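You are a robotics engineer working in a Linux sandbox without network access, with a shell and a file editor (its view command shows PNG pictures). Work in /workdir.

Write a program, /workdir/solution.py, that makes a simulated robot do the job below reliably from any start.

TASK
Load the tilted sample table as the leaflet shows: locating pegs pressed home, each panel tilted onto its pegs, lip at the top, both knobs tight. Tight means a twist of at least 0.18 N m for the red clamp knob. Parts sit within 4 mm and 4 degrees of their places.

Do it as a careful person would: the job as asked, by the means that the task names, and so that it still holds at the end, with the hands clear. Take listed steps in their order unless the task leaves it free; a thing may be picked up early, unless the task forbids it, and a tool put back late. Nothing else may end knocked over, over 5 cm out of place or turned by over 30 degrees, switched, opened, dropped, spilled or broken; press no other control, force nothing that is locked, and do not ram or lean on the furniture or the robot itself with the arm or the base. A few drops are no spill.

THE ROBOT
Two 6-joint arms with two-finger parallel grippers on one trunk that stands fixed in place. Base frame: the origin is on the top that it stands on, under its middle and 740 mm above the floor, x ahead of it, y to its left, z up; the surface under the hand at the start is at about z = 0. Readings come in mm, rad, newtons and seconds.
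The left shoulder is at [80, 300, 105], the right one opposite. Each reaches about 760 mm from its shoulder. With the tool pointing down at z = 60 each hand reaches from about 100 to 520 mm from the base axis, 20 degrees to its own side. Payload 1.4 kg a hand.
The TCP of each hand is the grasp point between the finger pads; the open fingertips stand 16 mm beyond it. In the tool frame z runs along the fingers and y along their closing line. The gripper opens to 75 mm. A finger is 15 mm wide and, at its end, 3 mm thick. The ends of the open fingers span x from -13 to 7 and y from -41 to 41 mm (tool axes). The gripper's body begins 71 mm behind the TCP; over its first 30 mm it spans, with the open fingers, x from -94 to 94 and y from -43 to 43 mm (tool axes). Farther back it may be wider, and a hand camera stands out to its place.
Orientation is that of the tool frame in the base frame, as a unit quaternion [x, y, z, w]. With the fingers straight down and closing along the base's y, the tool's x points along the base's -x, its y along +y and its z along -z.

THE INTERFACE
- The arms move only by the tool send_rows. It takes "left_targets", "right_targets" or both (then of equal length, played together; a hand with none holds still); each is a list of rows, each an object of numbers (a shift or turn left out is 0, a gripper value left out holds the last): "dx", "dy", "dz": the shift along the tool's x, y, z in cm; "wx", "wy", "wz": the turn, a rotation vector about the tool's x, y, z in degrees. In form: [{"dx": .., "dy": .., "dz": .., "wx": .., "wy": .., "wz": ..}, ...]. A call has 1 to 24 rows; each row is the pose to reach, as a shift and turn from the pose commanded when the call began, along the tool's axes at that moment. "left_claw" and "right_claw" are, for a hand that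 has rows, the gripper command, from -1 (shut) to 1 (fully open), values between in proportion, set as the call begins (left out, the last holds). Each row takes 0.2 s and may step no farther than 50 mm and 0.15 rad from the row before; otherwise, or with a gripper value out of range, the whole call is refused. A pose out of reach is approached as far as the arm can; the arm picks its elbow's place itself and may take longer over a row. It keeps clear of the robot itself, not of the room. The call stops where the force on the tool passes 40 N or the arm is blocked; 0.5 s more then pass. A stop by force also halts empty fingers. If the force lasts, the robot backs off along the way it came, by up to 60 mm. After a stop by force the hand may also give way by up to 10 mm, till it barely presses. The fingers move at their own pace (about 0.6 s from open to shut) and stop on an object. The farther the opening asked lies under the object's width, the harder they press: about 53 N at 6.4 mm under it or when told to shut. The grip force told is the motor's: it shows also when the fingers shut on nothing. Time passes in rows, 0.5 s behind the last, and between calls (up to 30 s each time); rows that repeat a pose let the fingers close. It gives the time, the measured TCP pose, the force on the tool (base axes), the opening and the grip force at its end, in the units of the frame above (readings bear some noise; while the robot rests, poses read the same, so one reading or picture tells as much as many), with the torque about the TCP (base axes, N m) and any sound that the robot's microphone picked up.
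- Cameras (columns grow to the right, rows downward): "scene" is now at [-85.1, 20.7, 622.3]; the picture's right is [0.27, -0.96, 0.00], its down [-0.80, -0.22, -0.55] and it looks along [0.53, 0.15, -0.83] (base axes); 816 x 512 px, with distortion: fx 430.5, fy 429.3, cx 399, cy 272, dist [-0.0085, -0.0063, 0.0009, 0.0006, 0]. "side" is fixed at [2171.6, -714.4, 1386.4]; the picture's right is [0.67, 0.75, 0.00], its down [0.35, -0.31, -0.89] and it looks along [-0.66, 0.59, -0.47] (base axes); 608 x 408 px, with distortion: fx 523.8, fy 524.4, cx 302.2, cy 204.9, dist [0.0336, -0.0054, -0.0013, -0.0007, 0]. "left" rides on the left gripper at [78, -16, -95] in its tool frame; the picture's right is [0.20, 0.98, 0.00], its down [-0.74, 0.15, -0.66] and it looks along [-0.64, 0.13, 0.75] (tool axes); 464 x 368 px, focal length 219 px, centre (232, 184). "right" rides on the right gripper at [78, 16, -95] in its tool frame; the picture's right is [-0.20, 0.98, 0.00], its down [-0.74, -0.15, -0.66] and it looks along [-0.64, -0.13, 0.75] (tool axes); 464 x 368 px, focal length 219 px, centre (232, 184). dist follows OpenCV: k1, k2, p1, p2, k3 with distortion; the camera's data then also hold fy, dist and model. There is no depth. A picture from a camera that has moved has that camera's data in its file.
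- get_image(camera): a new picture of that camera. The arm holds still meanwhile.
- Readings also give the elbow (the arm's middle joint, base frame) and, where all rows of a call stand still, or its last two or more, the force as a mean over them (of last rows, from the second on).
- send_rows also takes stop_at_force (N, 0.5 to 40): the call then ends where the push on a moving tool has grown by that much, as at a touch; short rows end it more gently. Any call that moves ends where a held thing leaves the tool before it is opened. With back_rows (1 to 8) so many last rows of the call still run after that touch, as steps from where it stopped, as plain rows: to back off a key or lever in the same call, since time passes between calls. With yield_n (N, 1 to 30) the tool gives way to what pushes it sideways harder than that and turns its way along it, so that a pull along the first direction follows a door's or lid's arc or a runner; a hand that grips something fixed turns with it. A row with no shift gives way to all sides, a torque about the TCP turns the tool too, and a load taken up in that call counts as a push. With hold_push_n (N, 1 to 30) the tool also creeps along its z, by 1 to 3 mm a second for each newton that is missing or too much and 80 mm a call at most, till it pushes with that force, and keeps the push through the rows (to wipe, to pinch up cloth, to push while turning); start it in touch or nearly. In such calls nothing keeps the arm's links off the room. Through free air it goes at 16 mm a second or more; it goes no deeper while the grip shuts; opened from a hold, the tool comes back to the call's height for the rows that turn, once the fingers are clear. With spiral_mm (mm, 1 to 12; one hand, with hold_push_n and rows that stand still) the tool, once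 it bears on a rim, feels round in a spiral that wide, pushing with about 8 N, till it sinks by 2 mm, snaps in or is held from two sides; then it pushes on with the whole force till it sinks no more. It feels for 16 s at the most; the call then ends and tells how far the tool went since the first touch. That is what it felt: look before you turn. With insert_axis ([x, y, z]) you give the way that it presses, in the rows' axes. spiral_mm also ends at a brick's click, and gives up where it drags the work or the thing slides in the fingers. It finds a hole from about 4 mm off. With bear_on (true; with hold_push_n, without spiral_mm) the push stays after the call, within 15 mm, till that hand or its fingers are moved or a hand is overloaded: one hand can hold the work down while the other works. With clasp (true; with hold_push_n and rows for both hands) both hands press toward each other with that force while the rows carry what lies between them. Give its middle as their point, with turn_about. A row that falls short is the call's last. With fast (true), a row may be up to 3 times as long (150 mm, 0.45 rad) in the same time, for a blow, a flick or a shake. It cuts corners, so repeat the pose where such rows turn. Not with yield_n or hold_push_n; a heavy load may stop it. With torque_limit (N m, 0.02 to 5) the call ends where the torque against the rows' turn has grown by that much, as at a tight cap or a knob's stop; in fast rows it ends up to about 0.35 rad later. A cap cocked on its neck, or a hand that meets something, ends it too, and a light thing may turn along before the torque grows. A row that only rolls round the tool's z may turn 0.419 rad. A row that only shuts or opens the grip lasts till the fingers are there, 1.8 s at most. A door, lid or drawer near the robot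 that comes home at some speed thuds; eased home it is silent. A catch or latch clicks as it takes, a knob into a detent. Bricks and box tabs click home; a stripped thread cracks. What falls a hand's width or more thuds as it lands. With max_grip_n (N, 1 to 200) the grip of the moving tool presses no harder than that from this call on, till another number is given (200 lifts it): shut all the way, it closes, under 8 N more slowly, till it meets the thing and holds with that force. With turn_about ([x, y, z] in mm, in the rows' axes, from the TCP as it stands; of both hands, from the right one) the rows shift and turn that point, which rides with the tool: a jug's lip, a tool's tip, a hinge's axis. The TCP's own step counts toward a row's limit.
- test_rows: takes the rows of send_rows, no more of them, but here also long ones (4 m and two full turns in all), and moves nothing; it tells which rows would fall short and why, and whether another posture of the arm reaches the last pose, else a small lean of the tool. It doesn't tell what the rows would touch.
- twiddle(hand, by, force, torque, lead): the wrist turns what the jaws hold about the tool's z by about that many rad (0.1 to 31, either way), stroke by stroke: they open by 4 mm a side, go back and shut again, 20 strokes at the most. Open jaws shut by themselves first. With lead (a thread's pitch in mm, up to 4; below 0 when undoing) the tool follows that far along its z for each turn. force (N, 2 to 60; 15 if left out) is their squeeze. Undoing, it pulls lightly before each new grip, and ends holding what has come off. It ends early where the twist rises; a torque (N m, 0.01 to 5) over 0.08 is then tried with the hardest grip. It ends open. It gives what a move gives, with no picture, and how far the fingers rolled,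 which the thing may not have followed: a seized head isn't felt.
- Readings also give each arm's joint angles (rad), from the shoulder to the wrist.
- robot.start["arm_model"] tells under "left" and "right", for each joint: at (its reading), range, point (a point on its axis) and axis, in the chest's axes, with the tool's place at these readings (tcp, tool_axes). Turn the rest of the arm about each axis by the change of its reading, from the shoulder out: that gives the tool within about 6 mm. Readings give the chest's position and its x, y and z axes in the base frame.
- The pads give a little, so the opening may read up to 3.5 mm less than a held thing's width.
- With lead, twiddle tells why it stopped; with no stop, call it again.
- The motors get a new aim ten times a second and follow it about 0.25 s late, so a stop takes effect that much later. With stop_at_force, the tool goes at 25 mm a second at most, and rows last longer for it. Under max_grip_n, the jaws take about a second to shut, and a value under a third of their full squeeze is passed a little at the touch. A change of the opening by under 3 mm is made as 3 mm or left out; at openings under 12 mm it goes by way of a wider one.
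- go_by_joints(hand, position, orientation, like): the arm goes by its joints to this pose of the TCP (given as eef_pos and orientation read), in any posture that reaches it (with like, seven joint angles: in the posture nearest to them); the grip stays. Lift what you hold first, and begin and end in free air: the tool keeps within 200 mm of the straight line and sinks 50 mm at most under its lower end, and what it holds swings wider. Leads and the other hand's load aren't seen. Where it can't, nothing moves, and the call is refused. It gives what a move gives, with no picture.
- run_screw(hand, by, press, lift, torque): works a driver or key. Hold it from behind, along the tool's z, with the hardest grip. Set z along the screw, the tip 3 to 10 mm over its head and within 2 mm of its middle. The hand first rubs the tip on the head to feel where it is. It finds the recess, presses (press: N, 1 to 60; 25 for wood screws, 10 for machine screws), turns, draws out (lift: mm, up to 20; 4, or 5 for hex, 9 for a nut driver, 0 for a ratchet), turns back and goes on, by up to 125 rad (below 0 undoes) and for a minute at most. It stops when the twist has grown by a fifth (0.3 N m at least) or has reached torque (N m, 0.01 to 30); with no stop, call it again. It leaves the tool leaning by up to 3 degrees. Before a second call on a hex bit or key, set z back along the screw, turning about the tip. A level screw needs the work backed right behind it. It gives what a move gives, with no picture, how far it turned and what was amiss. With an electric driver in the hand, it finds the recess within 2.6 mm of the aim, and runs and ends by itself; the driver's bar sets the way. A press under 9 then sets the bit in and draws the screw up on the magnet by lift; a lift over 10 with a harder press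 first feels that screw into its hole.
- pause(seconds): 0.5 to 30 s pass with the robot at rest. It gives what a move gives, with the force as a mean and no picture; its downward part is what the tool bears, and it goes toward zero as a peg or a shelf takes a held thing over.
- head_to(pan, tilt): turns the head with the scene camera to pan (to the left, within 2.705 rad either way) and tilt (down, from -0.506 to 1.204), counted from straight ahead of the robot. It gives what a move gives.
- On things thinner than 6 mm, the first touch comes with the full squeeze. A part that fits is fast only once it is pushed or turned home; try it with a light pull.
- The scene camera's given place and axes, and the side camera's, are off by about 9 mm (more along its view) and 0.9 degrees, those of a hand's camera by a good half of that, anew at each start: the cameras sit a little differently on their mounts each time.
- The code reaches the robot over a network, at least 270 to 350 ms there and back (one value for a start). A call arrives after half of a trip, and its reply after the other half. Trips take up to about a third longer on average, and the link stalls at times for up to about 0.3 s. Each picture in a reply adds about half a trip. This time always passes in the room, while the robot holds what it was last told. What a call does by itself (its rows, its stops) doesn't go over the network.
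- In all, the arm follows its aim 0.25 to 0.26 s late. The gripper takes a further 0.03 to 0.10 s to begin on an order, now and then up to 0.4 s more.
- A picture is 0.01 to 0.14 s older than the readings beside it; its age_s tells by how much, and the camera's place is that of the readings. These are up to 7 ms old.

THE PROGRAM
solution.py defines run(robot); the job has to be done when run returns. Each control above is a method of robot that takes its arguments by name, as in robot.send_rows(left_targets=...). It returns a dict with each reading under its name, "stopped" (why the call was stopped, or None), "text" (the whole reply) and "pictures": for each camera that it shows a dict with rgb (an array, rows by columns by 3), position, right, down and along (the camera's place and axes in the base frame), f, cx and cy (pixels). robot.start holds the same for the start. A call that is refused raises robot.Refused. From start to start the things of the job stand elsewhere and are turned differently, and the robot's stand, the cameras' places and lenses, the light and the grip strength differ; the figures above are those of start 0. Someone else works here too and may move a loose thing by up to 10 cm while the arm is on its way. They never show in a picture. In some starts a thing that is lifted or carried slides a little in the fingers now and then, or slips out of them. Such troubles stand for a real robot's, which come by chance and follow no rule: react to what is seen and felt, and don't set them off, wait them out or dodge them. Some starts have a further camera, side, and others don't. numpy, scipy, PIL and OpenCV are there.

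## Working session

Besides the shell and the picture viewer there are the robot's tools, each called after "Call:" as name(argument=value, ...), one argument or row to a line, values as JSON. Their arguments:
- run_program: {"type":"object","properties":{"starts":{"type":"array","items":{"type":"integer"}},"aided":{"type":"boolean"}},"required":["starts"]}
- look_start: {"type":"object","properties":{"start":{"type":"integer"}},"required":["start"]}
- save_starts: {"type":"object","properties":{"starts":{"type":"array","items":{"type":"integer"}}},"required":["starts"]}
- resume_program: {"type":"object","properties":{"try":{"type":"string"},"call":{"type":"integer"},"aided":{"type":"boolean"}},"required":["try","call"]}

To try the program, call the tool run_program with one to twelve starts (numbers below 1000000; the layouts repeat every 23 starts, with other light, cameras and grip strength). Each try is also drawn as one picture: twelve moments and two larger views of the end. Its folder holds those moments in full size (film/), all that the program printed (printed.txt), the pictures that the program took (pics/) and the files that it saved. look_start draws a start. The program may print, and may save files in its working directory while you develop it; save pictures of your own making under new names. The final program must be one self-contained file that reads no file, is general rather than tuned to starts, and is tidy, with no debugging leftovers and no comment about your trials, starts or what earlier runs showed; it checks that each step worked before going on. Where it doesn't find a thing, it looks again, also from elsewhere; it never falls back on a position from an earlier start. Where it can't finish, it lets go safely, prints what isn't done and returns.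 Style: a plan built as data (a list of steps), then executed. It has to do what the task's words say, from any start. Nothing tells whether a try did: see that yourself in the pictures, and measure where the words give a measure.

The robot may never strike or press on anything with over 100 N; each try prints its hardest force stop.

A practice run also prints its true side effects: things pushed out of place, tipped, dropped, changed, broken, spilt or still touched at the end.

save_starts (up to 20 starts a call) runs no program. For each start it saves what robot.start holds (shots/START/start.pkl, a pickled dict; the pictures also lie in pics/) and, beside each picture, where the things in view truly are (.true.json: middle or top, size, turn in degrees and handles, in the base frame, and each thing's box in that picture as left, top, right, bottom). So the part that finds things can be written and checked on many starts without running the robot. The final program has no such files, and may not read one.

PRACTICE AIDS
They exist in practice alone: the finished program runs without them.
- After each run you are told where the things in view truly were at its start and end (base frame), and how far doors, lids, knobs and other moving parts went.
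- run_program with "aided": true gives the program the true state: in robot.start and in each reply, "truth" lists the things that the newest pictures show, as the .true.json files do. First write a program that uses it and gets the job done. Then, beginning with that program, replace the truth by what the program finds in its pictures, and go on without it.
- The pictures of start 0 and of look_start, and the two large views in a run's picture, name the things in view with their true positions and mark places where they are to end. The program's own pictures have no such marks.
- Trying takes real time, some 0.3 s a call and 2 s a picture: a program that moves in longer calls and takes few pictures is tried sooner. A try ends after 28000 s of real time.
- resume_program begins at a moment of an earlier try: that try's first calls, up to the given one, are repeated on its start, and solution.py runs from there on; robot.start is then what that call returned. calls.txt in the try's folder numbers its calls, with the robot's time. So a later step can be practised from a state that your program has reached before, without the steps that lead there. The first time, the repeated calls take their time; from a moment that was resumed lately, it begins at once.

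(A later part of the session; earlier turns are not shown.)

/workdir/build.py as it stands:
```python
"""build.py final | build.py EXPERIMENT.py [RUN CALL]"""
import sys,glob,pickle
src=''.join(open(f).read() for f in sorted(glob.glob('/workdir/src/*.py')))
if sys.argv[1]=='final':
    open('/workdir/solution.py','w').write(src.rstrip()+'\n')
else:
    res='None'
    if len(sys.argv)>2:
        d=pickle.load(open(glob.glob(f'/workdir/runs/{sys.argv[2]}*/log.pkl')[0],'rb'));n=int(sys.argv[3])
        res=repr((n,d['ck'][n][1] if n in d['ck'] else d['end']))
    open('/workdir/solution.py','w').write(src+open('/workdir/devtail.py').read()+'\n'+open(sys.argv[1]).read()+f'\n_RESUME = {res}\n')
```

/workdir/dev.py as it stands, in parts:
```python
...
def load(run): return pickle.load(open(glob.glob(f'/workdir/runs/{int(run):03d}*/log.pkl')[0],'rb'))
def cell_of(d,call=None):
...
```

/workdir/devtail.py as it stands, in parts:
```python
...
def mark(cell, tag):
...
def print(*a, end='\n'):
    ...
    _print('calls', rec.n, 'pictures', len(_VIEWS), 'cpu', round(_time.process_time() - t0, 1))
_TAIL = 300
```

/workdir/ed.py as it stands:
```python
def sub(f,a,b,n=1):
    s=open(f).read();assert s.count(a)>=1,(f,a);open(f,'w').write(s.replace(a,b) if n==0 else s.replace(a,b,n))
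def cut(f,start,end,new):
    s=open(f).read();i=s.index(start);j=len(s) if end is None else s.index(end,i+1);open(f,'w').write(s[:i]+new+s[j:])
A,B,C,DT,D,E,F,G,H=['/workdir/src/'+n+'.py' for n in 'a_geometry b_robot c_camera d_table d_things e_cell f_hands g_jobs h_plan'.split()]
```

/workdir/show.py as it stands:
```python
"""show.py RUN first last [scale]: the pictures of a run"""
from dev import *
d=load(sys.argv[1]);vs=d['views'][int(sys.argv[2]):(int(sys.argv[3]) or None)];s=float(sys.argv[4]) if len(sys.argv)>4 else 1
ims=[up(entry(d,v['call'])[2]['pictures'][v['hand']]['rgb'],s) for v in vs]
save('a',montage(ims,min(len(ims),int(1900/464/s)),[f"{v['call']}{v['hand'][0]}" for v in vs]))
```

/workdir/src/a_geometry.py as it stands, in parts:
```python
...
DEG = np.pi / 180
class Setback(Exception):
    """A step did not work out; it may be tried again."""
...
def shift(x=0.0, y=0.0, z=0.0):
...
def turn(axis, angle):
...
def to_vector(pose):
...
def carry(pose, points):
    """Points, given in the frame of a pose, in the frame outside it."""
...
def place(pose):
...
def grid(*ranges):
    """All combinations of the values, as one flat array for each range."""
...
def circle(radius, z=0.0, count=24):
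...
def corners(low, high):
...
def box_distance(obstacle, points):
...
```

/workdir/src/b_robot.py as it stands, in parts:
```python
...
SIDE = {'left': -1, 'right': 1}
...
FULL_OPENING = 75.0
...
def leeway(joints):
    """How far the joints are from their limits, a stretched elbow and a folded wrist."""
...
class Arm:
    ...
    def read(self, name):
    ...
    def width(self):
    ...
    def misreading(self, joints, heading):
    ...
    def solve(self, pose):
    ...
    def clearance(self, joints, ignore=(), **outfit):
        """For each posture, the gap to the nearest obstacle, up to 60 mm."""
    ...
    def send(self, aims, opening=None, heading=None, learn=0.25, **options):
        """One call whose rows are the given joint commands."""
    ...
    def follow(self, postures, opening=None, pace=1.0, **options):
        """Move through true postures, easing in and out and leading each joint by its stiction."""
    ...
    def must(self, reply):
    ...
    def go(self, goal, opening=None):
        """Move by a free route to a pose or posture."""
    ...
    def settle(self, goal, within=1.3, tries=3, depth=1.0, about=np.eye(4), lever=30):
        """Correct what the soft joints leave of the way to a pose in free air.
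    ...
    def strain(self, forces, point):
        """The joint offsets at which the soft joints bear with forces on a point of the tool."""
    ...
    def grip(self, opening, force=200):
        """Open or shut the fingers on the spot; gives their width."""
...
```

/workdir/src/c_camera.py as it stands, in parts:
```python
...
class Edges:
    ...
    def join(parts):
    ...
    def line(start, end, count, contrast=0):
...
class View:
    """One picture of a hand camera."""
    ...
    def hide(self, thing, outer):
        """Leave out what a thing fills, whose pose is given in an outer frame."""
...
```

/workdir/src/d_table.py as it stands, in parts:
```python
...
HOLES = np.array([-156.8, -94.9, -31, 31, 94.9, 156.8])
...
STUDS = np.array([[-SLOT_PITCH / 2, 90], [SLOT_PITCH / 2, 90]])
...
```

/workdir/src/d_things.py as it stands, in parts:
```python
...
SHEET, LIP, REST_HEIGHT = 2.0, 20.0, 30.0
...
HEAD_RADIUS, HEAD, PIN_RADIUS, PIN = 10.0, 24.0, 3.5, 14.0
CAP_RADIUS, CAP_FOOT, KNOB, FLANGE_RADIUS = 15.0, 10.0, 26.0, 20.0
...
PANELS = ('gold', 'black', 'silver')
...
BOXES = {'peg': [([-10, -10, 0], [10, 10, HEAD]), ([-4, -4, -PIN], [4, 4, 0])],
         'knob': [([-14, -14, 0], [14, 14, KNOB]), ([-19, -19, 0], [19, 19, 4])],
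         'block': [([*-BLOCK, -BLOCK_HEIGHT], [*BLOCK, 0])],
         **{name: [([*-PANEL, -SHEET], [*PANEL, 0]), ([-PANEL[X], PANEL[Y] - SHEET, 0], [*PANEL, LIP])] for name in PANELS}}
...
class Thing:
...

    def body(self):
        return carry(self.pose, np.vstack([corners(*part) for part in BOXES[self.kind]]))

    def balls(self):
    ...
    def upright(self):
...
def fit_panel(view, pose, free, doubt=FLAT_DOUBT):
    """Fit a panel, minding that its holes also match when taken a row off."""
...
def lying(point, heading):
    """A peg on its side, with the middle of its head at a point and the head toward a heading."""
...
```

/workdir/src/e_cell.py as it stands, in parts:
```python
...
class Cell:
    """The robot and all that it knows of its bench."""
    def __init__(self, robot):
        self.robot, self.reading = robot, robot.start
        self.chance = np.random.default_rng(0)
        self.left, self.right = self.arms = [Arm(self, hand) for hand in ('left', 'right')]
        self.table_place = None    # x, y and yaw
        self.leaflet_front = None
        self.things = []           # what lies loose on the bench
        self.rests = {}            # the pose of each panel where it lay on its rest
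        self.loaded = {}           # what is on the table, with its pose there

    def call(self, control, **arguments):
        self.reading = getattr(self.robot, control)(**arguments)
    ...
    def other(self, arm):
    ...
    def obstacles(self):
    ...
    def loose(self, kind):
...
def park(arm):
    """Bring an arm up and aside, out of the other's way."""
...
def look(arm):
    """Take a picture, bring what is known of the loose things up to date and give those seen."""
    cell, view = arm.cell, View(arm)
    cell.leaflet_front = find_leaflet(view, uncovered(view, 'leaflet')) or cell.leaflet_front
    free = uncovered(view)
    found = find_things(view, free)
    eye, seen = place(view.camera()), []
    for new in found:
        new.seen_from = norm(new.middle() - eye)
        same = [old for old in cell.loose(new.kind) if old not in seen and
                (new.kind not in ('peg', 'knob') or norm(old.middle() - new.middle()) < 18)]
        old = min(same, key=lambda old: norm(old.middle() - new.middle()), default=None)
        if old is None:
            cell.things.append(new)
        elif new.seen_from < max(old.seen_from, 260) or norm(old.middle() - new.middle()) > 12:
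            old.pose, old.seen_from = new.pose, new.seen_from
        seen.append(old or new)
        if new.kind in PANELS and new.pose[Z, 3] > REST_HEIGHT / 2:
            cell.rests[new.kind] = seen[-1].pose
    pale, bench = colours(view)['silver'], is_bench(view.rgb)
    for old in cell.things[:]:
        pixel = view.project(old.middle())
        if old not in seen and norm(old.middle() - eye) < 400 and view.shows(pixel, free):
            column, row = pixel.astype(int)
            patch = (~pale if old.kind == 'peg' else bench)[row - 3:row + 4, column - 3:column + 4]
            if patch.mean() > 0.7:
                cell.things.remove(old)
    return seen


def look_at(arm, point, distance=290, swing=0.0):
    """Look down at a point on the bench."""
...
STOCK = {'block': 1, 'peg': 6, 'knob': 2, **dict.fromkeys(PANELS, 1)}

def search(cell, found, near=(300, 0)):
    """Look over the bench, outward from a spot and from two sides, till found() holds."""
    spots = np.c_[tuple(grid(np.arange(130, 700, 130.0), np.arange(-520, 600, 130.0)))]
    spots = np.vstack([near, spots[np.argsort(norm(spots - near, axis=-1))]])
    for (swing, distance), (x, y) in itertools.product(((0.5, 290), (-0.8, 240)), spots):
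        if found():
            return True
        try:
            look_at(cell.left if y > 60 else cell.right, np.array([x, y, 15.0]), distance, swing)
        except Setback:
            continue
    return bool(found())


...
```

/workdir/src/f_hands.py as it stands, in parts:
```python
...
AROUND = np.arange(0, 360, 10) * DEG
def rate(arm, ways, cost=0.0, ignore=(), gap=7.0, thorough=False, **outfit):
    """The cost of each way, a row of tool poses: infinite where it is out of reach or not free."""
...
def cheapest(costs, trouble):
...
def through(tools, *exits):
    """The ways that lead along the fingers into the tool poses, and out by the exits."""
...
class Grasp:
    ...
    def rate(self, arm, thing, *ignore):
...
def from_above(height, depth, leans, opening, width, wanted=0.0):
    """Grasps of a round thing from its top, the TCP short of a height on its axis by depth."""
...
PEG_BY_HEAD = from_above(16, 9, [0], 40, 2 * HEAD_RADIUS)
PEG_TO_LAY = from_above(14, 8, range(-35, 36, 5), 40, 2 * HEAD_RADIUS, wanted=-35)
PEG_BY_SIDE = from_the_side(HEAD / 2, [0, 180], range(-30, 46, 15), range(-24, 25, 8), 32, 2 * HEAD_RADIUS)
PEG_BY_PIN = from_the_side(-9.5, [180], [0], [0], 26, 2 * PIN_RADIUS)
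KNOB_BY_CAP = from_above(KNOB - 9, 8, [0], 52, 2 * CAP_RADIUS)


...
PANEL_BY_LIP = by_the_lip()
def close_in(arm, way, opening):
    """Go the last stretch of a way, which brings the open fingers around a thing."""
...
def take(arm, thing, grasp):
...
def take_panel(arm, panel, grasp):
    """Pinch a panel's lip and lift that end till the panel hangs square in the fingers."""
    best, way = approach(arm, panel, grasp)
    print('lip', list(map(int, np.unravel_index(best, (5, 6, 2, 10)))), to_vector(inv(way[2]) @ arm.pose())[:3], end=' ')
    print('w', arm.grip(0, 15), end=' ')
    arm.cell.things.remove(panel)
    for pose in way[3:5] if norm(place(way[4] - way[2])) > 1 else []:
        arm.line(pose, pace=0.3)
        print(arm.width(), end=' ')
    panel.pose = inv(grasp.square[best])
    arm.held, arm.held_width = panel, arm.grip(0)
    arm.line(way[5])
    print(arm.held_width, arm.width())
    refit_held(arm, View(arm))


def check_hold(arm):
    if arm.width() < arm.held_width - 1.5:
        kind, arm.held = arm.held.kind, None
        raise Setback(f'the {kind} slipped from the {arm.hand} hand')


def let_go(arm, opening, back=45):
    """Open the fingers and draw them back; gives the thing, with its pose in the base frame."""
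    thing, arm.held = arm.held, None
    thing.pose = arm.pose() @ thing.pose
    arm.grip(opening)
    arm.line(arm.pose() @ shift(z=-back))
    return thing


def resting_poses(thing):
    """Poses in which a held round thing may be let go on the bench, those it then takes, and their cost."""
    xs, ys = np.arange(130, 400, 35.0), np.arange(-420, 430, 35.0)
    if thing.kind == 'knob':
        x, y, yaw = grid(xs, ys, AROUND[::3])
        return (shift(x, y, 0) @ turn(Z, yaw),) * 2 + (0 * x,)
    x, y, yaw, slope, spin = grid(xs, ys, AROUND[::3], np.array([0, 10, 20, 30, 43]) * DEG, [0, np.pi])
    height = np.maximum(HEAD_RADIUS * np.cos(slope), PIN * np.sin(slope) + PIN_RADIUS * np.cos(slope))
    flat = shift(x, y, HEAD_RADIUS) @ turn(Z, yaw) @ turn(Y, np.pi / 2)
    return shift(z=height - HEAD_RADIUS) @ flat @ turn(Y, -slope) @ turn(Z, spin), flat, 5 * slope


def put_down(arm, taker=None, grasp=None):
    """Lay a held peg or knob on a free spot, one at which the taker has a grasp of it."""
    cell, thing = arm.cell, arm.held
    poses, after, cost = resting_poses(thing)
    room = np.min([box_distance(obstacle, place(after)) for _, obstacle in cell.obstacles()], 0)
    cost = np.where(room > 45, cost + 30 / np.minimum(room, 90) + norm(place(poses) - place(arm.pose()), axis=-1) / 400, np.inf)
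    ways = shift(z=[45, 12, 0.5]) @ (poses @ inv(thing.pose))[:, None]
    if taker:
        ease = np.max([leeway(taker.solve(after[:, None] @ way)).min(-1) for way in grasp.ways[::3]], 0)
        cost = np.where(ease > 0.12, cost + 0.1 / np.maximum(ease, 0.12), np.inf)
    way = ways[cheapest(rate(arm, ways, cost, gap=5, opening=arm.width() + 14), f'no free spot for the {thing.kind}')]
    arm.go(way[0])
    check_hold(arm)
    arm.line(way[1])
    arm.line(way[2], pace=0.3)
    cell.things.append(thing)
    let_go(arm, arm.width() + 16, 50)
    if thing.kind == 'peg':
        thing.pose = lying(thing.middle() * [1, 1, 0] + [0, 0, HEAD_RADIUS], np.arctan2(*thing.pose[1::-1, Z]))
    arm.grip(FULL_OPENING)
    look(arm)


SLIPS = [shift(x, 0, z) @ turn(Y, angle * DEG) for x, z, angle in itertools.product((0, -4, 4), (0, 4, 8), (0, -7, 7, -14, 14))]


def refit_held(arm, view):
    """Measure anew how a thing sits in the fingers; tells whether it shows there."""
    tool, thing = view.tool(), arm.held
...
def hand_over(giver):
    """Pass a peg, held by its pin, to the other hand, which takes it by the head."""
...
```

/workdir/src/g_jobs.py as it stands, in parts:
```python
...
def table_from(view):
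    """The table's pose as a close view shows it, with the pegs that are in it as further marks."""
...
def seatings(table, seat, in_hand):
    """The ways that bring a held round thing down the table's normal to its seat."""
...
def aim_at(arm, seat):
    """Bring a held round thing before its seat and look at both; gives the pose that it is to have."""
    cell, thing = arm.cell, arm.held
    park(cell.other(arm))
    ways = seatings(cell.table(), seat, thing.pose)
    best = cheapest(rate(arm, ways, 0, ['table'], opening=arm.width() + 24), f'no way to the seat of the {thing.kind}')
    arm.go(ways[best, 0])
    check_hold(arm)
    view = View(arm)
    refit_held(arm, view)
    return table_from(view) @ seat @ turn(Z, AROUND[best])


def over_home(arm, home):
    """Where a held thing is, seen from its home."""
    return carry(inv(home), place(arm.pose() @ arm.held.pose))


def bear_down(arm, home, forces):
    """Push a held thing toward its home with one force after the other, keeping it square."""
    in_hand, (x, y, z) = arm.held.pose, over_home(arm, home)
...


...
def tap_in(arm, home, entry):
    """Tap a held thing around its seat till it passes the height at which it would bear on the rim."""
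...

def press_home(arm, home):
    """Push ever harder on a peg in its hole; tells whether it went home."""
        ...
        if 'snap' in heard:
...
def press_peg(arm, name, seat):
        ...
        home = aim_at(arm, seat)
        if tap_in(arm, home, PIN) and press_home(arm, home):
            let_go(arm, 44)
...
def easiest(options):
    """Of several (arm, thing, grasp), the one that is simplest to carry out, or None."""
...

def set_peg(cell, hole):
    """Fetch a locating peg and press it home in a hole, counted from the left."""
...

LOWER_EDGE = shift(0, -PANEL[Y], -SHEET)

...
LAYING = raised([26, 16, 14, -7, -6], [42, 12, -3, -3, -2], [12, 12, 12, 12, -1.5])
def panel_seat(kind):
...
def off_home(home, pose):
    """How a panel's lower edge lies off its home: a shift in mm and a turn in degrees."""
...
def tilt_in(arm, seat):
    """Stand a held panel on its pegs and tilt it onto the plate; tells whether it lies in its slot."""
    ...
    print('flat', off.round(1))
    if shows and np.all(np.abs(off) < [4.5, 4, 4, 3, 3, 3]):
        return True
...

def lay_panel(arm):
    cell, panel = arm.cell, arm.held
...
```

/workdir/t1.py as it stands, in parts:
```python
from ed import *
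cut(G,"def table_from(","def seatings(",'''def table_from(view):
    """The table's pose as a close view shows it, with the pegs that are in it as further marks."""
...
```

Call:
resume_program(
  try="037_start0",
  call=567,
  aided=true,
)

```text
start 0: the program ran to its end; ended at 1242 s after 41 calls; force stops 0; side effects: none; picture: runs/038_start0/film.png
truly, at the start (base frame, mm): silver sample panel middle [152.0, 460.0, 41.0], turned -122.0 degrees; gold sample panel middle [440.0, 510.0, 41.0], turned -112.0 degrees; black sample panel middle [523.0, -87.0, 41.0], turned -61.0 degrees; white locating peg middle [220.0, 33.0, 10.0], turned -3.0 degrees; white locating peg middle [277.0, 3.0, 10.0], turned -16.0 degrees; white locating peg middle [238.0, -120.0, 25.0], turned -90.0 degrees; white locating peg middle [292.0, -120.0, 25.0], turned -90.0 degrees; white locating peg middle [277.0, -253.0, 10.0], turned 42.0 degrees; white locating peg middle [292.0, -172.0, 25.0], turned -90.0 degrees; red clamp knob middle [417.0, -219.0, 13.0], turned -47.0 degrees; red clamp knob middle [435.0, -332.0, 13.0], turned -76.0 degrees; peg block middle [265.0, -120.0, 10.0], turned -90.0 degrees; panel rest middle [152.0, 460.0, 15.0], turned -122.0 degrees; panel rest middle [523.0, -87.0, 15.0], turned -61.0 degrees; panel rest middle [440.0, 510.0, 15.0], turned -112.0 degrees; batch tag carton middle [700.0, -435.0, 45.0], turned -101.0 degrees
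truly, at the end (base frame, mm): silver sample panel middle [382.0, 74.0, 133.0], turned -90.0 degrees; gold sample panel middle [382.0, 324.0, 133.0], turned -90.0 degrees; black sample panel middle [382.0, 199.0, 133.0], turned -90.0 degrees; white locating peg middle [328.0, 295.0, 67.0], turned -70.0 degrees; white locating peg middle [329.0, 231.0, 67.0], turned -90.0 degrees; white locating peg middle [329.0, 105.0, 67.0], turned -97.0 degrees; white locating peg middle [329.0, 169.0, 67.0], turned -69.0 degrees; white locating peg middle [328.0, 357.0, 67.0], turned -45.0 degrees; white locating peg middle [329.0, 43.0, 67.0], turned -68.0 degrees; red clamp knob middle [417.0, -219.0, 13.0], turned -47.0 degrees; red clamp knob middle [383.0, 137.0, 139.0], turned -40.0 degrees; panel rest middle [523.0, -87.0, 15.0], turned -61.0 degrees; peg block middle [265.0, -120.0, 10.0], turned -90.0 degrees; panel rest middle [441.0, 509.0, 15.0], turned -112.0 degrees; panel rest middle [152.0, 460.0, 15.0], turned -122.0 degrees
20 w (30.7, 15.6) [-0.5 -0.1 -0.2] | 33 -0.32 30.7  | 33 -0.43 30.7  | 44 -0.43 30.7  | 37 -0.43 30.7  --- k call 575 t 1182.5
[([383.0, 137.0, 139.0], -25.0)]
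25 w (30.4, 26.6) [-0.5  0.4  0.5] | 57 -0.49 30.4  | 54 -0.51 30.4  | 53 -0.49 30.4  | 52 -0.46 30.4  --- k call 583 t 1197.3
[([383.0, 137.0, 139.0], -31.0)]
32 w (30.4, 28.6) [-0.2 -0.1  1.1] | 52 -0.43 30.4  | 47 -0.48 30.2  | 61 -0.5 30.2  | 68 -0.59 30.2  --- k call 591 t 1212.1
[([383.0, 137.0, 139.0], -33.0)]
42 w (30.2, 40.7) [-0.7  0.4  0.5] | 67 -0.84 30.2  | 64 -0.79 30.2  | 63 -0.77 30.4  | 64 -0.57 30.4  --- k call 599 t 1226.8
[([383.0, 137.0, 139.0], -38.0)]
200 w (30.2, 53.1) [-0.8 -0.6  0.3] | 55 -0.47 30.2  | 69 -0.59 30.2  | 77 -0.68 30.2  | 86 -0.7 30.2  --- k call 607 t 1240.9
[([383.0, 137.0, 139.0], -40.0)]
--- strokes call 608 t 1240.9

calls 608 pictures 0 cpu 0.3
```

```bash
cd /workdir && cp -r src src_bak1 && python3 - <<'E'
from ed import *
# ---- hands
sub(F,"KNOB_BY_CAP = from_above(KNOB - 9, 8, [0], 52, 2 * CAP_RADIUS)\n",
"KNOB_BY_CAP = from_above(KNOB - 9, 8, [0], 52, 2 * CAP_RADIUS + 1.5)\nKNOB_TO_MOVE = from_above(KNOB - 8, 8, range(0, 51, 5), 52, 2 * CAP_RADIUS + 1.5)\n")
cut(F,"def resting_poses(thing):","SLIPS = ",'''def resting_poses(thing):
    """Poses in which a held thing may be let go on the bench, those it then takes, and their cost."""
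    xs, ys = np.arange(130, 400, 35.0), np.arange(-420, 430, 35.0)
    if thing.kind != 'peg':
        x, y, yaw = grid(xs, ys, AROUND[::3])
        return (shift(x, y, SHEET * (thing.kind in PANELS)) @ turn(Z, yaw),) * 2 + (0 * x,)
    x, y, yaw, slope, spin = grid(xs, ys, AROUND[::3], np.array([0, 10, 20, 30, 43]) * DEG, [0, np.pi])
    height = np.maximum(HEAD_RADIUS * np.cos(slope), PIN * np.sin(slope) + PIN_RADIUS * np.cos(slope))
    flat = shift(x, y, HEAD_RADIUS) @ turn(Z, yaw) @ turn(Y, np.pi / 2)
    return shift(z=height - HEAD_RADIUS) @ flat @ turn(Y, -slope) @ turn(Z, spin), flat, 5 * slope


def put_down(arm, taker=None, grasp=None):
    """Lay a held thing on a free spot of the bench, one at which the taker has a grasp of it."""
    cell, thing = arm.cell, arm.held
    park(cell.other(arm))
    poses, after, cost = resting_poses(thing)
    outline = carry(after, thing.extent())
    room = np.min([box_distance(obstacle, outline).min(-1) for _, obstacle in cell.obstacles()], 0)
    cost = np.where(room > 25, cost + 20 / np.clip(room, 25, 70) + norm(place(poses) - place(arm.pose()), axis=-1) / 400, np.inf)
    ways = shift(z=[45, 12, 0.5]) @ (poses @ inv(thing.pose))[:, None]
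    if taker:
        handy = grasp.ways[np.argsort(grasp.cost, kind='stable')[:min(36, np.isfinite(grasp.cost).sum()):3]]
        ease = np.max([leeway(taker.solve(after[:, None] @ way)).min(-1) for way in handy], 0)
        cost = np.where(ease > 0.12, cost + 0.1 / np.maximum(ease, 0.12), np.inf)
    way = ways[cheapest(rate(arm, ways, cost, gap=5, opening=arm.width() + 14), f'no free spot for the {thing.kind}')]
    arm.go(way[0])
    check_hold(arm)
    arm.line(way[1])
    arm.line(way[2], pace=0.3)
    cell.things.append(thing)
    let_go(arm, arm.width() + 16, 50)
    if thing.kind == 'peg':
        thing.pose = lying(thing.middle() * [1, 1, 0] + [0, 0, HEAD_RADIUS], np.arctan2(*thing.pose[1::-1, Z]))
    thing.seen_from = np.inf
    arm.grip(FULL_OPENING)
    look(arm)
    print('put', thing.kind, thing.middle().round())


''')
sub(D,'''    def body(self):
        return carry(self.pose, np.vstack([corners(*part) for part in BOXES[self.kind]]))
''','''    def extent(self):
        return np.vstack([corners(*part) for part in BOXES[self.kind]])

    def body(self):
        return carry(self.pose, self.extent())
''')
cut(F,"def check_hold(arm):","def let_go",'''def check_hold(arm):
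    """Make sure that what was held is still there: by the fingers' width or, for a thin sheet, by sight."""
    if arm.width() < arm.held_width - 1.5 or arm.held.kind in PANELS and not refit_held(arm, View(arm)):
        kind, arm.held, arm.cell.lost_at = arm.held.kind, None, place(arm.pose())[:2]
        raise Setback(f'the {kind} slipped from the {arm.hand} hand')


''')
sub(F,"    print(arm.held_width, arm.width())\n    refit_held(arm, View(arm))","    print(arm.held_width, arm.width())\n    check_hold(arm)")
# ---- cell
sub(E,"        self.loaded = {}           # what is on the table, with its pose there\n","        self.loaded = {}           # what is on the table, with its pose there\n        self.lost_at = (300, 0)    # where a thing last went missing\n")
sub(E,"                cell.things.remove(old)\n","                cell.things.remove(old)\n                cell.lost_at = old.middle()[:2]\n")
cut(E,"def search(cell",None,'''def missing(cell, kinds=STOCK):
    """The kinds of which fewer are accounted for than the job has."""
    known = cell.things + list(cell.loaded.values()) + [arm.held for arm in cell.arms if arm.held]
    return [kind for kind in kinds if sum(thing.kind == kind for thing in known) < STOCK[kind]]


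def search(cell, found, looks=None):
    """Look over the bench, outward from where a thing went missing and from two sides, till found() holds."""
    spots = np.c_[tuple(grid(np.arange(130, 700, 130.0), np.arange(-520, 600, 130.0)))]
    spots = np.vstack([cell.lost_at, spots[np.argsort(norm(spots - cell.lost_at, axis=-1))]])
    for (swing, distance), (x, y) in itertools.product(((0.5, 290), (-0.8, 240)), spots[:looks]):
        if found():
            return
        try:
            look_at(cell.left if y > 60 else cell.right, np.array([x, y, 15.0]), distance, swing)
        except Setback:
            continue


def take_stock(cell):
    """Search on for whatever the survey has not shown."""
    search(cell, lambda: not missing(cell))


def fetchable(cell, kind):
    """The loose things of a kind, after a search for any that has gone missing."""
    search(cell, lambda: not missing(cell, [kind]), 4)
    search(cell, lambda: cell.loose(kind))
    if not cell.loose(kind):
        raise Setback(f'no {kind} is to be found')
    return cell.loose(kind)


''')
# ---- jobs
cut(G,"def seatings(","def over_home",'''def seatings(table, seat, in_hand, rolls=AROUND):
    """The ways that bring a held round thing down the table's normal to its seat."""
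    return (table @ seat @ turn(Z, rolls))[:, None] @ shift(z=[50, 18, 0]) @ inv(in_hand)


def aim_at(arm, seat, rolls=AROUND):
    """Bring a held round thing before its seat and look at both; gives the pose that it is to have."""
    cell, thing = arm.cell, arm.held
    park(cell.other(arm))
    ways = seatings(cell.table(), seat, thing.pose, rolls)
    best = cheapest(rate(arm, ways, 0, ['table'], opening=arm.width() + 24), f'no way to the seat of the {thing.kind}')
    arm.go(ways[best, 0])
    check_hold(arm)
    view = View(arm)
    refit_held(arm, view)
    return table_from(view) @ seat @ turn(Z, rolls[best])


''')
cut(G,"def bear_down(","def press_home",'''def bear_down(arm, home, forces, rolls=0.0):
    """Push a held thing toward its home with one force after the other, keeping it square."""
    in_hand, (x, y, z) = arm.held.pose, over_home(arm, home)
    square = arm.solve(home @ shift(x, y, z) @ turn(Z, rolls) @ inv(in_hand))
    square -= arm.misreading(square, arm.heading)
    return arm.send(square + arm.strain(np.outer(forces, -home[:3, Z]), place(in_hand)), learn=0)


TAPS = np.vstack([np.zeros((6, 3)), circle(1.5, count=6), circle(2.5, count=8), np.zeros((2, 3))])[:, :2]


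def taps(arm, home, entry):
    """Set a held thing down again and again around its seat; gives the height at which it comes to bear."""
    drift = np.zeros(2)
    for k, offset in enumerate(TAPS):
        over, under = (home @ shift(*offset - drift, entry + z) @ inv(arm.held.pose) for z in (10, -8))
        arm.line(over, learn=0)
        arm.line(under, pace=0.13, learn=0)
        drift += 0.3 * (over_home(arm, home)[:2] - offset)
        print(f'tap{k}', over_home(arm, home).round(1), end=' ')
        bear_down(arm, home, [6, 9, 9])
        check_hold(arm)
        print(over_home(arm, home)[Z].round(1), end=' ')
        yield over_home(arm, home)[Z]


''')
sub(G,"if tap_in(arm, home, PIN) and press_home(arm, home):","if any(height < PIN - 5.5 for height in taps(arm, home, PIN)) and press_home(arm, home):")
cut(G,"def set_peg(","LOWER_EDGE = ",'''def holder(cell):
    return next((arm for arm in cell.arms if arm.held), None)


def fetch_peg(cell, able):
    """Get a peg, by its head, into one of the hands that can set it."""
    for _ in range(3):
        pegs = fetchable(cell, 'peg')
        standing, flat = ([peg for peg in pegs if peg.upright() == upright] for upright in (True, False))
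        if option := easiest([(arm, peg, PEG_BY_HEAD) for arm in able for peg in standing]):
            return take(*option)
        if option := easiest([(cell.other(arm), peg, PEG_BY_PIN) for arm in able for peg in flat]):
            take(*option)
            return hand_over(option[0])
        option = (easiest([(arm, peg, PEG_BY_SIDE) for arm in cell.arms for peg in flat])
                  or easiest([(arm, peg, PEG_TO_LAY) for arm in cell.arms for peg in standing]))
        if not option:
            break
        take(*option)
        put_down(option[0], option[0] if cell.other(option[0]) in able else cell.other(option[0]), PEG_BY_PIN)
    raise Setback('no peg can be taken')


def set_peg(cell, hole):
    """Fetch a locating peg and press it home in a hole, counted from the left."""
    seat = shift(HOLES[hole - 1])
    ways = seatings(cell.table(), seat, inv(PEG_BY_HEAD.ways[0, 2]))
    fetch_peg(cell, [arm for arm in cell.arms if np.isfinite(rate(arm, ways, 0, ['table', cell.other(arm)]).min())])
    press_peg(holder(cell), f'peg {hole}', seat)


''')
cut(G,"def lay_panel(",None,'''def stays_put(arm, seat):
    """Let a panel go in its slot and look at it; where it lies amiss, lift it out again."""
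    in_hand, panel = arm.held.pose, let_go(arm, 32, 50)
    arm.grip(FULL_OPENING)
    view = View(arm)
    fit = fit_panel(view, panel.pose, view.free, [4, 4, 4, 0.04, 0.04, 0.04])
    view.hide(Thing(panel.kind, fit.pose), np.eye(4))
    home = table_from(view) @ seat
    print('final', fit.agreeing, round(fit.share, 2), off_home(home, fit.pose).round(1))
    if fit.share < 0.6 or np.all(np.abs(off_home(home, fit.pose)) < [3.8, 3.5, 3.5, 2.5, 2.5, 2.5]):
        return True
    close_in(arm, through(fit.pose[None] @ inv(in_hand))[0], PANEL_BY_LIP.opening)
    panel.pose, arm.held, arm.held_width = in_hand, panel, arm.grip(0)
    return False


def lay_panel(arm):
    cell, panel = arm.cell, arm.held
    seat = panel_seat(panel.kind)
    park(cell.other(arm))
    arm.go(cell.table() @ seat @ LAYING[0] @ inv(panel.pose))
    for _ in range(4):
        if tilt_in(arm, seat) and stays_put(arm, seat):
            cell.loaded[panel.kind] = Thing(panel.kind, seat)
            return
        for pose in LAYING[1::-1]:
            arm.line(cell.table() @ seat @ pose @ inv(panel.pose), pace=0.3, learn=0)
    raise Setback(f'the {panel.kind} panel does not go into its slot')


def load_panel(cell, kind):
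    """Fetch a panel by its lip and tilt it onto its pegs, by way of the bench where no one arm can do both."""
    ways = (cell.table() @ panel_seat(kind) @ np.array([*LAYING[:2], np.eye(4)]))[None] @ PANEL_BY_LIP.square[:, None]
    grasps = {arm: replace(PANEL_BY_LIP, cost=rate(arm, ways, PANEL_BY_LIP.cost, [cell.other(arm)], 5, True, opening=24))
              for arm in cell.arms}
    for _ in range(3):
        panel = fetchable(cell, kind)[0]
        if option := easiest([(arm, panel, grasp) for arm, grasp in grasps.items()]):
            take_panel(*option)
            return lay_panel(option[0])
        option = easiest([(arm, panel, PANEL_BY_LIP) for arm in cell.arms])
        if not option:
            break
        taker = min(cell.arms, key=lambda arm: np.mean(np.minimum(grasps[arm].cost, 10)))
        take_panel(*option)
        put_down(option[0], taker, grasps[taker])
    raise Setback(f'the {kind} panel cannot be taken')


KNOB_IN_HAND = inv(KNOB_BY_CAP.ways[0, 2])
THREAD, PITCH = 7.5, 1.2         # how far a knob runs down its stud, and how far in one turn
TIGHT = 0.3                      # the twist to be felt, in N m, with a margin over the 0.18 asked for
ROLL_STIFFNESS = 8.5             # of the whole arm, in N m per rad


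def knob_seat(stud):
    return shift(*STUDS[stud - 1], SHEET)


def stroke(arm, stud):
    """The rolls about a stud, in clockwise order, through which an arm can turn a knob in one go."""
    cell = arm.cell
    ways = seatings(cell.table(), knob_seat(stud), KNOB_IN_HAND)
    wrist = SIDE[arm.hand] * np.nan_to_num(arm.solve(ways[:, 2])[:, 5], nan=np.pi)
    costs = rate(arm, ways, 0, ['table', f'knob {stud}', cell.other(arm)], thorough=True, opening=56)
    order = np.argsort(wrist)
    runs = [list(run) for free, run in itertools.groupby(order, lambda k: costs[k] < 1.5 and abs(wrist[k]) < 1.3) if free]
    return np.unwrap(AROUND[max(runs, key=len, default=[])])


def catches(arm, home):
    """Give a knob that bears on its stud a part of a turn; tells whether the thread then holds it against a light pull."""
    bear_down(arm, home, np.full(9, 7), np.maximum(-0.08 * np.arange(1, 10), -0.64))
    low = over_home(arm, home)
    arm.line(home @ shift(*low + [0, 0, 13]) @ turn(Z, -0.64) @ inv(arm.held.pose), pace=0.3, learn=0)
    print('turned', low.round(1), 'rise', (over_home(arm, home) - low)[Z].round(1))
    check_hold(arm)
    return over_home(arm, home)[Z] - low[Z] < 7


def thread_on(arm, stud):
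    rolls = stroke(arm, stud)
    for _ in range(2):
        home = aim_at(arm, knob_seat(stud), rolls[len(rolls) // 2 - 3:][:2])
        if any(catches(arm, home) for _ in taps(arm, home, THREAD)):
            arm.line(home @ shift(z=THREAD) @ turn(Z, -0.64) @ inv(arm.held.pose), pace=0.3, learn=0)
            let_go(arm, 50)
            arm.cell.loaded[f'knob {stud}'] = Thing('knob', knob_seat(stud) @ shift(z=THREAD))
            return
        arm.line(home @ shift(z=45) @ inv(arm.held.pose), learn=0)
    raise Setback('the knob does not catch on its stud')


def start_knob(cell, stud):
    """Fetch a knob and start it on a stud, counted from the left."""
    spans = {arm: len(stroke(arm, stud)) for arm in cell.arms}
    able = [arm for arm in cell.arms if spans[arm] >= max(7, max(spans.values()) - 3)]
    for _ in range(3):
        knobs = fetchable(cell, 'knob')
        if option := easiest([(arm, knob, KNOB_BY_CAP) for arm in able for knob in knobs]):
            take(*option)
            return thread_on(option[0], stud)
        option = easiest([(arm, knob, KNOB_TO_MOVE) for arm in cell.arms for knob in knobs])
        if not option or not able:
            break
        take(*option)
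        put_down(option[0], option[0] if option[0] in able else able[0], KNOB_BY_CAP)
    raise Setback('no knob can be taken')


def twist(arm, goal):
    """The twist that the fingers bear at the end of a stroke, from the motors' torque and from how far the tool trails."""
    pose = arm.pose()
    told = -np.dot(arm.read('moment'), pose[:3, Z]) - 0.08
    trailed = ROLL_STIFFNESS * (to_vector(inv(pose) @ goal)[5] - 0.007)
    print(f'({told:.2f} {trailed:.2f})', end=' ')
    return (told + 2 * trailed) / 3


def tighten_knob(cell, stud):
    """Run a knob down stroke by stroke. The squeeze is so light that the fingers slip on it once it is tight."""
    knob = cell.loaded[f'knob {stud}']
    arm = max(cell.arms, key=lambda arm: len(stroke(arm, stud)) - norm(place(arm.pose() - cell.table() @ knob.pose)) / 60)
    rolls = stroke(arm, stud)
    middle = len(rolls) // 2
    park(cell.other(arm))
    arm.go(seatings(cell.table(), knob.pose, KNOB_IN_HAND, rolls)[middle, 0], FULL_OPENING)
    table = table_from(View(arm))
    close_in(arm, seatings(table, knob.pose, KNOB_IN_HAND, rolls)[middle], 44)
    squeeze, felt, turned = 25, [0, 0], 0
    while min(felt[-2:]) < TIGHT:
        if turned > 2 * THREAD / PITCH:
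            raise Setback('the knob does not get tight')
        poses = seatings(table, knob.pose, KNOB_IN_HAND, rolls)[:, 2]
        arm.must(arm.follow(arm.solve(poses[middle::-1] if not turned else poses[::-1])))
        arm.settle(poses[0], 2)
        if abs(arm.grip(0, squeeze) - KNOB_BY_CAP.width) > 3.5:
            raise Setback('the fingers missed the knob')
        arm.must(arm.follow(arm.solve(poses[1:]), learn=0))
        felt.append(twist(arm, poses[-1]))
        arm.grip(44)
        squeeze += 8 * (0.12 < min(felt[-2:]) < TIGHT)
        turned += np.ptp(rolls) / (2 * np.pi)
        knob.pose[Z, 3] = max(knob.pose[Z, 3] - PITCH * np.ptp(rolls) / (2 * np.pi), SHEET)
    print('turned', round(turned, 1), squeeze)
    arm.line(arm.pose() @ shift(z=-50))


''')
cut(G,"    if shows and np.all(np.abs(off) < [4.5","def stays_put",'''    return shows and np.all(np.abs(off) < [4.5, 4, 4, 3, 3, 3])


''')
sub(G,'''    refit_held(arm, view)
    way = table_from(view) @ seat @ LAYING''','''    check_hold(arm, view)
    way = table_from(view) @ seat @ LAYING''')
sub(F,"def check_hold(arm):","def check_hold(arm, view=None):")
sub(F,"not refit_held(arm, View(arm)):","not refit_held(arm, view or View(arm)):")
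open(H,'w').write('''# ---------------------------------------------------------------- the plan

@dataclass
class Step:
    title: str
    action: object
    arguments: tuple = ()


PLAN = [
    Step('study the table with the left hand', study_table, ('left',)),
    Step('survey the left of the bench', survey, ('left',)),
    Step('study the table with the right hand', study_table, ('right',)),
    Step('survey the right of the bench', survey, ('right',)),
    Step('find all parts', take_stock),
    *[Step(f'press peg {hole} home', set_peg, (hole,)) for hole in (6, 5, 4, 3, 2, 1)],
    *[Step(f'tilt the {kind} panel onto its pegs', load_panel, (kind,)) for kind in PANELS],
    Step('start the left knob', start_knob, (1,)),
    Step('tighten the left knob', tighten_knob, (1,)),
    Step('start the right knob', start_knob, (2,)),
    Step('tighten the right knob', tighten_knob, (2,)),
]
TRIES = 5


def back_off(arm):
    """Draw an arm back from whatever it is close to."""
    if not arm.held and arm.width() < 44:
        arm.grip(44)
    if arm.clearance(arm.joints()).min() < 15:
        ways = np.array([arm.pose() @ shift(z=-40), shift(z=40) @ arm.pose()])
        joints = arm.solve(ways)
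        gaps = np.where(leeway(joints) > 0, arm.clearance(np.nan_to_num(joints)), -np.inf)
        arm.line(ways[np.argmax(gaps + [10, 0])], pace=0.3)


def free_hands(cell):
    """Get both arms clear and lay down what they hold."""
    for action in (back_off, lambda arm: arm.held and put_down(arm)):
        for arm in cell.arms:
            try:
                action(arm)
            except (Setback, cell.robot.Refused) as trouble:
                print(f'While freeing the {arm.hand} hand: {trouble}.')


def carry_out(cell, step):
    """Do a step, starting it afresh after a setback; tells whether it got done."""
    for _ in range(TRIES):
        try:
            step.action(cell, *step.arguments)
            return True
        except (Setback, cell.robot.Refused) as trouble:
            print(f'Setback in "{step.title}": {trouble}.')
            free_hands(cell)
    return False


def withdraw(cell):
    for arm in cell.arms:
        park(arm)


def run(robot):
    cell = Cell(robot)
    undone = list(itertools.dropwhile(lambda step: carry_out(cell, step), PLAN))
    carry_out(cell, Step('withdraw the arms', withdraw))
    print('Not done: ' + '; '.join(step.title for step in undone) + '.' if undone else 'The table is loaded.')
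''')
E
cat > exp/full.py <<'E'
def experiment(cell):
    first = getattr(cell, 'step', 0)
    if not hasattr(cell, 'lost_at'): cell.lost_at = (300, 0); first = 14
    for k, step in list(enumerate(PLAN))[first:]:
        cell.step = k; mark(cell, step.title)
        if k == 5: print(cell.table_place, cell.leaflet_front, [(t.kind[:3], t.middle().round().tolist()) for t in cell.things])
        if not carry_out(cell, step):
            print('NOT DONE', step.title); break
    else: print('ALL DONE', cell.reading['time'])
    carry_out(cell, Step('withdraw', withdraw))
    print('setbacks:', [l[11:].strip() for l in _OUT if l.startswith('Setback')])
E
cat > t4.py <<'E'
from dev import *
d=load(30);c=cell_of(d,342);c.lost_at=(300,0)
for x in (332,382):
  for y in (0,50,100,150,200):
    c.table_place=np.array([x,y,0.]);c.things=[];c.rests={}
    print(x,y,[[ (lambda r:(len(r),np.round(r[[0,-1]]/DEG).tolist() if len(r) else 0))(stroke(a,s)) for a in c.arms] for s in (1,2)])
E
export OMP_NUM_THREADS=1; python3 t4.py
```

```text
332 0 [[(17, [130.0, -30.0]), (16, [220.0, 70.0])], [(16, [110.0, -40.0]), (17, [210.0, 50.0])]]
332 50 [[(16, [130.0, -20.0]), (5, [110.0, 70.0])], [(16, [120.0, -30.0]), (16, [210.0, 60.0])]]
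332 100 [[(16, [140.0, -10.0]), (0, 0)], [(16, [120.0, -30.0]), (16, [220.0, 70.0])]]
332 150 [[(16, [150.0, 0.0]), (0, 0)], [(16, [130.0, -20.0]), (16, [220.0, 70.0])]]
332 200 [[(17, [160.0, 0.0]), (0, 0)], [(17, [140.0, -20.0]), (1, [70.0, 70.0])]]
382 0 [[(16, [130.0, -20.0]), (16, [210.0, 60.0])], [(16, [120.0, -30.0]), (16, [200.0, 50.0])]]
382 50 [[(16, [140.0, -10.0]), (2, [80.0, 70.0])], [(16, [120.0, -30.0]), (16, [200.0, 50.0])]]
382 100 [[(17, [150.0, -10.0]), (0, 0)], [(16, [130.0, -20.0]), (16, [210.0, 60.0])]]
382 150 [[(16, [150.0, 0.0]), (0, 0)], [(16, [130.0, -20.0]), (16, [210.0, 60.0])]]
382 200 [[(16, [160.0, 10.0]), (0, 0)], [(16, [140.0, -10.0]), (0, 0)]]
```

```bash
cd /workdir && sed -i 's/^_TAIL = 300/_TAIL = 400/' devtail.py && python3 build.py exp/full.py 030 342
```

```text
(no output)
```

Call:
resume_program(
  try="030_start0",
  call=342,
)

```text
start 0: the program ran to its end; ended at 1386 s after 312 calls; force stops 0; side effects: none; picture: runs/039_start0/film.png
truly, at the start (base frame, mm): silver sample panel middle [152.0, 460.0, 41.0], turned -122.0 degrees; gold sample panel middle [440.0, 510.0, 41.0], turned -112.0 degrees; black sample panel middle [523.0, -87.0, 41.0], turned -61.0 degrees; white locating peg middle [220.0, 33.0, 10.0], turned -3.0 degrees; white locating peg middle [277.0, 3.0, 10.0], turned -16.0 degrees; white locating peg middle [238.0, -120.0, 25.0], turned -90.0 degrees; white locating peg middle [292.0, -120.0, 25.0], turned -90.0 degrees; white locating peg middle [277.0, -253.0, 10.0], turned 42.0 degrees; white locating peg middle [292.0, -172.0, 25.0], turned -90.0 degrees; red clamp knob middle [417.0, -219.0, 13.0], turned -47.0 degrees; red clamp knob middle [435.0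, -332.0, 13.0], turned -76.0 degrees; peg block middle [265.0, -120.0, 10.0], turned -90.0 degrees; panel rest middle [152.0, 460.0, 15.0], turned -122.0 degrees; panel rest middle [523.0, -87.0, 15.0], turned -61.0 degrees; panel rest middle [440.0, 510.0, 15.0], turned -112.0 degrees; batch tag carton middle [700.0, -435.0, 45.0], turned -101.0 degrees
truly, at the end (base frame, mm): silver sample panel middle [382.0, 74.0, 133.0], turned -90.0 degrees; gold sample panel middle [382.0, 324.0, 133.0], turned -90.0 degrees; black sample panel middle [382.0, 199.0, 133.0], turned -90.0 degrees; white locating peg middle [328.0, 295.0, 67.0], turned -70.0 degrees; white locating peg middle [328.0, 231.0, 67.0], turned -90.0 degrees; white locating peg middle [329.0, 105.0, 67.0], turned -97.0 degrees; white locating peg middle [329.0, 169.0, 67.0], turned -69.0 degrees; white locating peg middle [328.0, 357.0, 67.0], turned -45.0 degrees; white locating peg middle [329.0, 43.0, 67.0], turned -68.0 degrees; red clamp knob middle [124.0, -33.0, 13.0], turned -22.0 degrees; red clamp knob middle [383.0, 263.0, 139.0], turned -37.0 degrees; panel rest middle [152.0, 460.0, 15.0], turned -122.0 degrees; panel rest middle [441.0, 509.0, 15.0], turned -112.0 degrees; peg block middle [265.0, -120.0, 10.0], turned -90.0 degrees
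opped in row 14 (left hand): the held thing left the tool; the commanded pose is now the measured one.', '"start the right knob": no way to the seat of the knob.', '"start the right knob": the fingers missed the knob.', '"start the right knob": the knob is not where it was seen.', '"start the right knob": no way to the seat of the knob.', '"start the right knob": no way to the seat of the knob.']

calls 654 pictures 24 cpu 10.7
```

```bash
cd /workdir && cat $(ls -d runs/* | tail -1)/out.txt
```

```text
--- start the left knob call 342 t 664.9
put knob [132. -70.  20.]
Setback in "start the left knob": no way to the seat of the knob.
put knob [130. -71.  21.]
Setback in "start the left knob": no way to the seat of the knob.
put knob [129. -36.  21.]
held 22 0.96 [-0.5 -0.2 -0.4  0.  -0.   0. ] table 54 0.73 [ 0.6  1.5 -0.3] tap0 [-5.9  1.2  7.7] 7.7 turned [-6.2  4.7  7.8] rise 11.8
tap1 [-2.1  2.   7.8] 7.7 turned [-1.5  4.3  8.1] rise 13.2
tap2 [-3.9  1.6  7.8] 8.1 turned [-3.1  4.2  8.1] rise 11.9
tap3 [0.1 1.8 6.2] 6.4 turned [0.1 1.4 6. ] rise 1.4
--- tighten the left knob call 418 t 813.5
table 40 0.66 [-0.1  0.9  1.1] (0.02 -0.04) (-0.03 0.03) (-0.02 -0.02) (-0.03 -0.02) (0.05 0.06) (0.02 0.07) (-0.01 0.03) (-0.00 0.01) (0.03 0.03) (0.00 0.01) (0.03 0.04) (0.04 0.03) (-0.00 0.03) (-0.04 0.03) Setback in "tighten the left knob": the left arm was stopped: stopped in row 10 (left hand): the held thing left the tool; the commanded pose is now the measured one.
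table 37 0.65 [-1.4  1.4 -0.6] Setback in "tighten the left knob": the left arm was stopped: stopped in row 14 (left hand): the held thing left the tool; the commanded pose is now the measured one.
table 36 0.57 [-0.1  1.3  0.6] Setback in "tighten the left knob": the left arm was stopped: stopped in row 4 (left hand): the held thing left the tool; the commanded pose is now the measured one.
table 41 0.69 [0.2 1.2 0.3] Setback in "tighten the left knob": the left arm was stopped: stopped in row 14 (left hand): the held thing left the tool; the commanded pose is now the measured one.
table 38 0.68 [0.8 1.2 0.2] (0.34 0.33) (0.45 0.41) turned 0.8 25
--- start the right knob call 580 t 1233.5
put knob [131. -70.  20.]
Setback in "start the right knob": no way to the seat of the knob.
put knob [128. -72.  22.]
Setback in "start the right knob": the fingers missed the knob.
Setback in "start the right knob": the knob is not where it was seen.
Setback in "start the right knob": no way to the seat of the knob.
put knob [130. -70.  22.]
Setback in "start the right knob": no way to the seat of the knob.
put knob [129. -36.  21.]
NOT DONE start the right knob
setbacks: ['"start the left knob": no way to the seat of the knob.', '"start the left knob": no way to the seat of the knob.', '"tighten the left knob": the left arm was stopped: stopped in row 10 (left hand): the held thing left the tool; the commanded pose is now the measured one.', '"tighten the left knob": the left arm was stopped: stopped in row 14 (left hand): the held thing left the tool; the commanded pose is now the measured one.', '"tighten the left knob": the left arm was stopped: stopped in row 4 (left hand): the held thing left the tool; the commanded pose is now the measured one.', '"tighten the left knob": the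 left arm was stopped: stopped in row 14 (left hand): the held thing left the tool; the commanded pose is now the measured one.', '"start the right knob": no way to the seat of the knob.', '"start the right knob": the fingers missed the knob.', '"start the right knob": the knob is not where it was seen.', '"start the right knob": no way to the seat of the knob.', '"start the right knob": no way to the seat of the knob.']
```

```bash
cd /workdir && export OMP_NUM_THREADS=1; ls -la --time-style=full-iso runs/039*/pics | sed -n '4,6p;$p'; python3 calls.py 39 596 630 | cut -c1-170; python3 show.py 39 15 23 1
```

```text
-rw-r--r-- 1 agent agent    196 1970-01-01 00:00:00.000000000 +0000 390_left.json
-rw-r--r-- 1 agent agent 242390 1970-01-01 00:00:00.000000000 +0000 390_left.png
-rw-r--r-- 1 agent agent    199 1970-01-01 00:00:00.000000000 +0000 393_right.json
-rw-r--r-- 1 agent agent 223196 1970-01-01 00:00:00.000000000 +0000 715_left.png
596 send_rows r 1268.1 17 {} [229.6, -448.2, 277.9] F [3.5, 2.5, -2.1]  w 75.1 []
597 send_rows l 1273.2 21 {'left_claw': 1.0} [119.1, -69.9, 90.7] F [-0.6, 7.2, -2.2]  w 74.5 []
598 get_image {'camera': 'left'}
599 send_rows l 1275.6 5 {'left_claw': 0.39} [127.1, -75.0, 52.8] F [-0.3, -0.8, 1.9]  w 51.6 []
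600 send_rows l 1277.2 4 {} [124.2, -75.3, 33.8] F [1.4, -0.1, 1.6]  w 51.6 []
601 send_rows l 1278.8 3 {'max_grip_n': 200, 'left_claw': -1.0} [124.2, -75.4, 32.8] F [1.3, -0.6, 3.3] [1.49, -1.57, 2.52] w 30.2 []
602 send_rows l 1280.5 4 {} [125.8, -75.1, 63.9] F [-0.4, 0.2, -3.2]  w 30.2 []
603 send_rows l 1283.0 6 {} [122.0, -70.3, 73.6] F [-1.6, 7.6, -1.9]  w 30.2 []
604 send_rows l 1284.6 4 {} [119.4, -71.1, 42.3] F [0.2, -0.2, 1.4]  w 30.2 []
605 send_rows l 1286.2 4 {} [121.4, -71.4, 32.5] F [-0.3, -1.0, 3.1]  w 30.2 []
606 send_rows l 1287.9 3 {'max_grip_n': 200, 'left_claw': 0.23} [121.2, -70.5, 30.4] F [-0.1, -1.7, 1.7] [-0.18, -1.46, 1.82] w 46.1 []
607 send_rows l 1289.7 5 {} [121.7, -69.7, 79.3] F [0.7, -2.8, -1.6]  w 46.1 []
608 send_rows l 1291.3 3 {'max_grip_n': 200, 'left_claw': 1.0} [121.4, -70.4, 79.4] F [-1.2, 1.5, -3.8] [-1.2, 1.36, -2.86] w 75.1 []
609 get_image {'camera': 'left'}
610 send_rows l 1294.0 6 {'left_claw': 1.0} [119.9, -70.5, 87.1] F [1.2, -4.4, 0.8]  w 75.1 []
611 get_image {'camera': 'left'}
612 send_rows l 1296.3 4 {'left_claw': 0.39} [119.2, -71.4, 55.4] F [1.1, -0.8, 3.3]  w 51.9 []
613 send_rows l 1298.1 5 {} [121.3, -71.9, 34.9] F [-0.7, -1.1, 1.8]  w 51.9 []
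614 send_rows l 1299.8 3 {'max_grip_n': 200, 'left_claw': -1.0} [121.0, -71.1, 32.3] F [0.4, -1.8, 0.8] [-1.54, 1.71, 0.85] w 0.0 []
615 send_rows l 1301.4 3 {'max_grip_n': 200, 'left_claw': 0.38} [120.7, -71.2, 32.2] F [-1.1, 0.3, 0.1] [-0.64, 0.46, 0.63] w 51.9 []
616 send_rows l 1303.3 5 {} [122.2, -70.8, 74.5] F [-0.7, 0.0, -3.0]  w 51.9 []
617 send_rows l 1304.7 3 {'left_claw': 1.0} [120.4, -72.1, 86.7] F [0.4, 0.8, -2.7]  w 74.8 []
618 get_image {'camera': 'left'}
619 send_rows l 1310.5 21 {} [238.5, 445.3, 276.2] F [2.7, -2.3, 0.4]  w 74.8 []
620 send_rows r 1315.3 20 {'right_claw': 1.0} [221.5, -236.4, 216.1] F [1.5, 0.1, 2.4]  w 75.1 []
621 send_rows r 1320.3 20 {'right_claw': 1.0} [92.9, -149.9, 180.7] F [-1.7, 0.7, 0.4]  w 75.1 []
622 get_image {'camera': 'right'}
623 send_rows r 1325.7 20 {} [221.0, -233.1, 212.4] F [-0.3, -2.8, -6.0]  w 75.1 []
624 send_rows r 1330.6 20 {} [235.8, -448.4, 276.2] F [2.6, 1.3, 1.3]  w 75.1 []
625 send_rows l 1334.2 13 {'left_claw': 1.0} [330.2, 97.8, 200.0] F [-3.2, 2.8, -3.0]  w 74.8 []
626 send_rows l 1337.6 13 {'left_claw': 1.0} [41.9, -114.6, 88.0] F [-0.3, 11.4, -4.5]  w 74.8 []
627 get_image {'camera': 'left'}
628 send_rows l 1340.6 6 {'left_claw': 0.39} [49.5, -118.2, 54.8] F [-1.4, 4.3, 1.2]  w 51.9 []
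629 send_rows l 1341.8 2 {} [46.7, -117.4, 53.9] F [0.5, -3.4, 2.0]  w 51.9 []
630 send_rows l 1343.5 4 {} [45.9, -118.0, 37.0] F [0.7, 3.5, 1.2]  w 51.9 []
```

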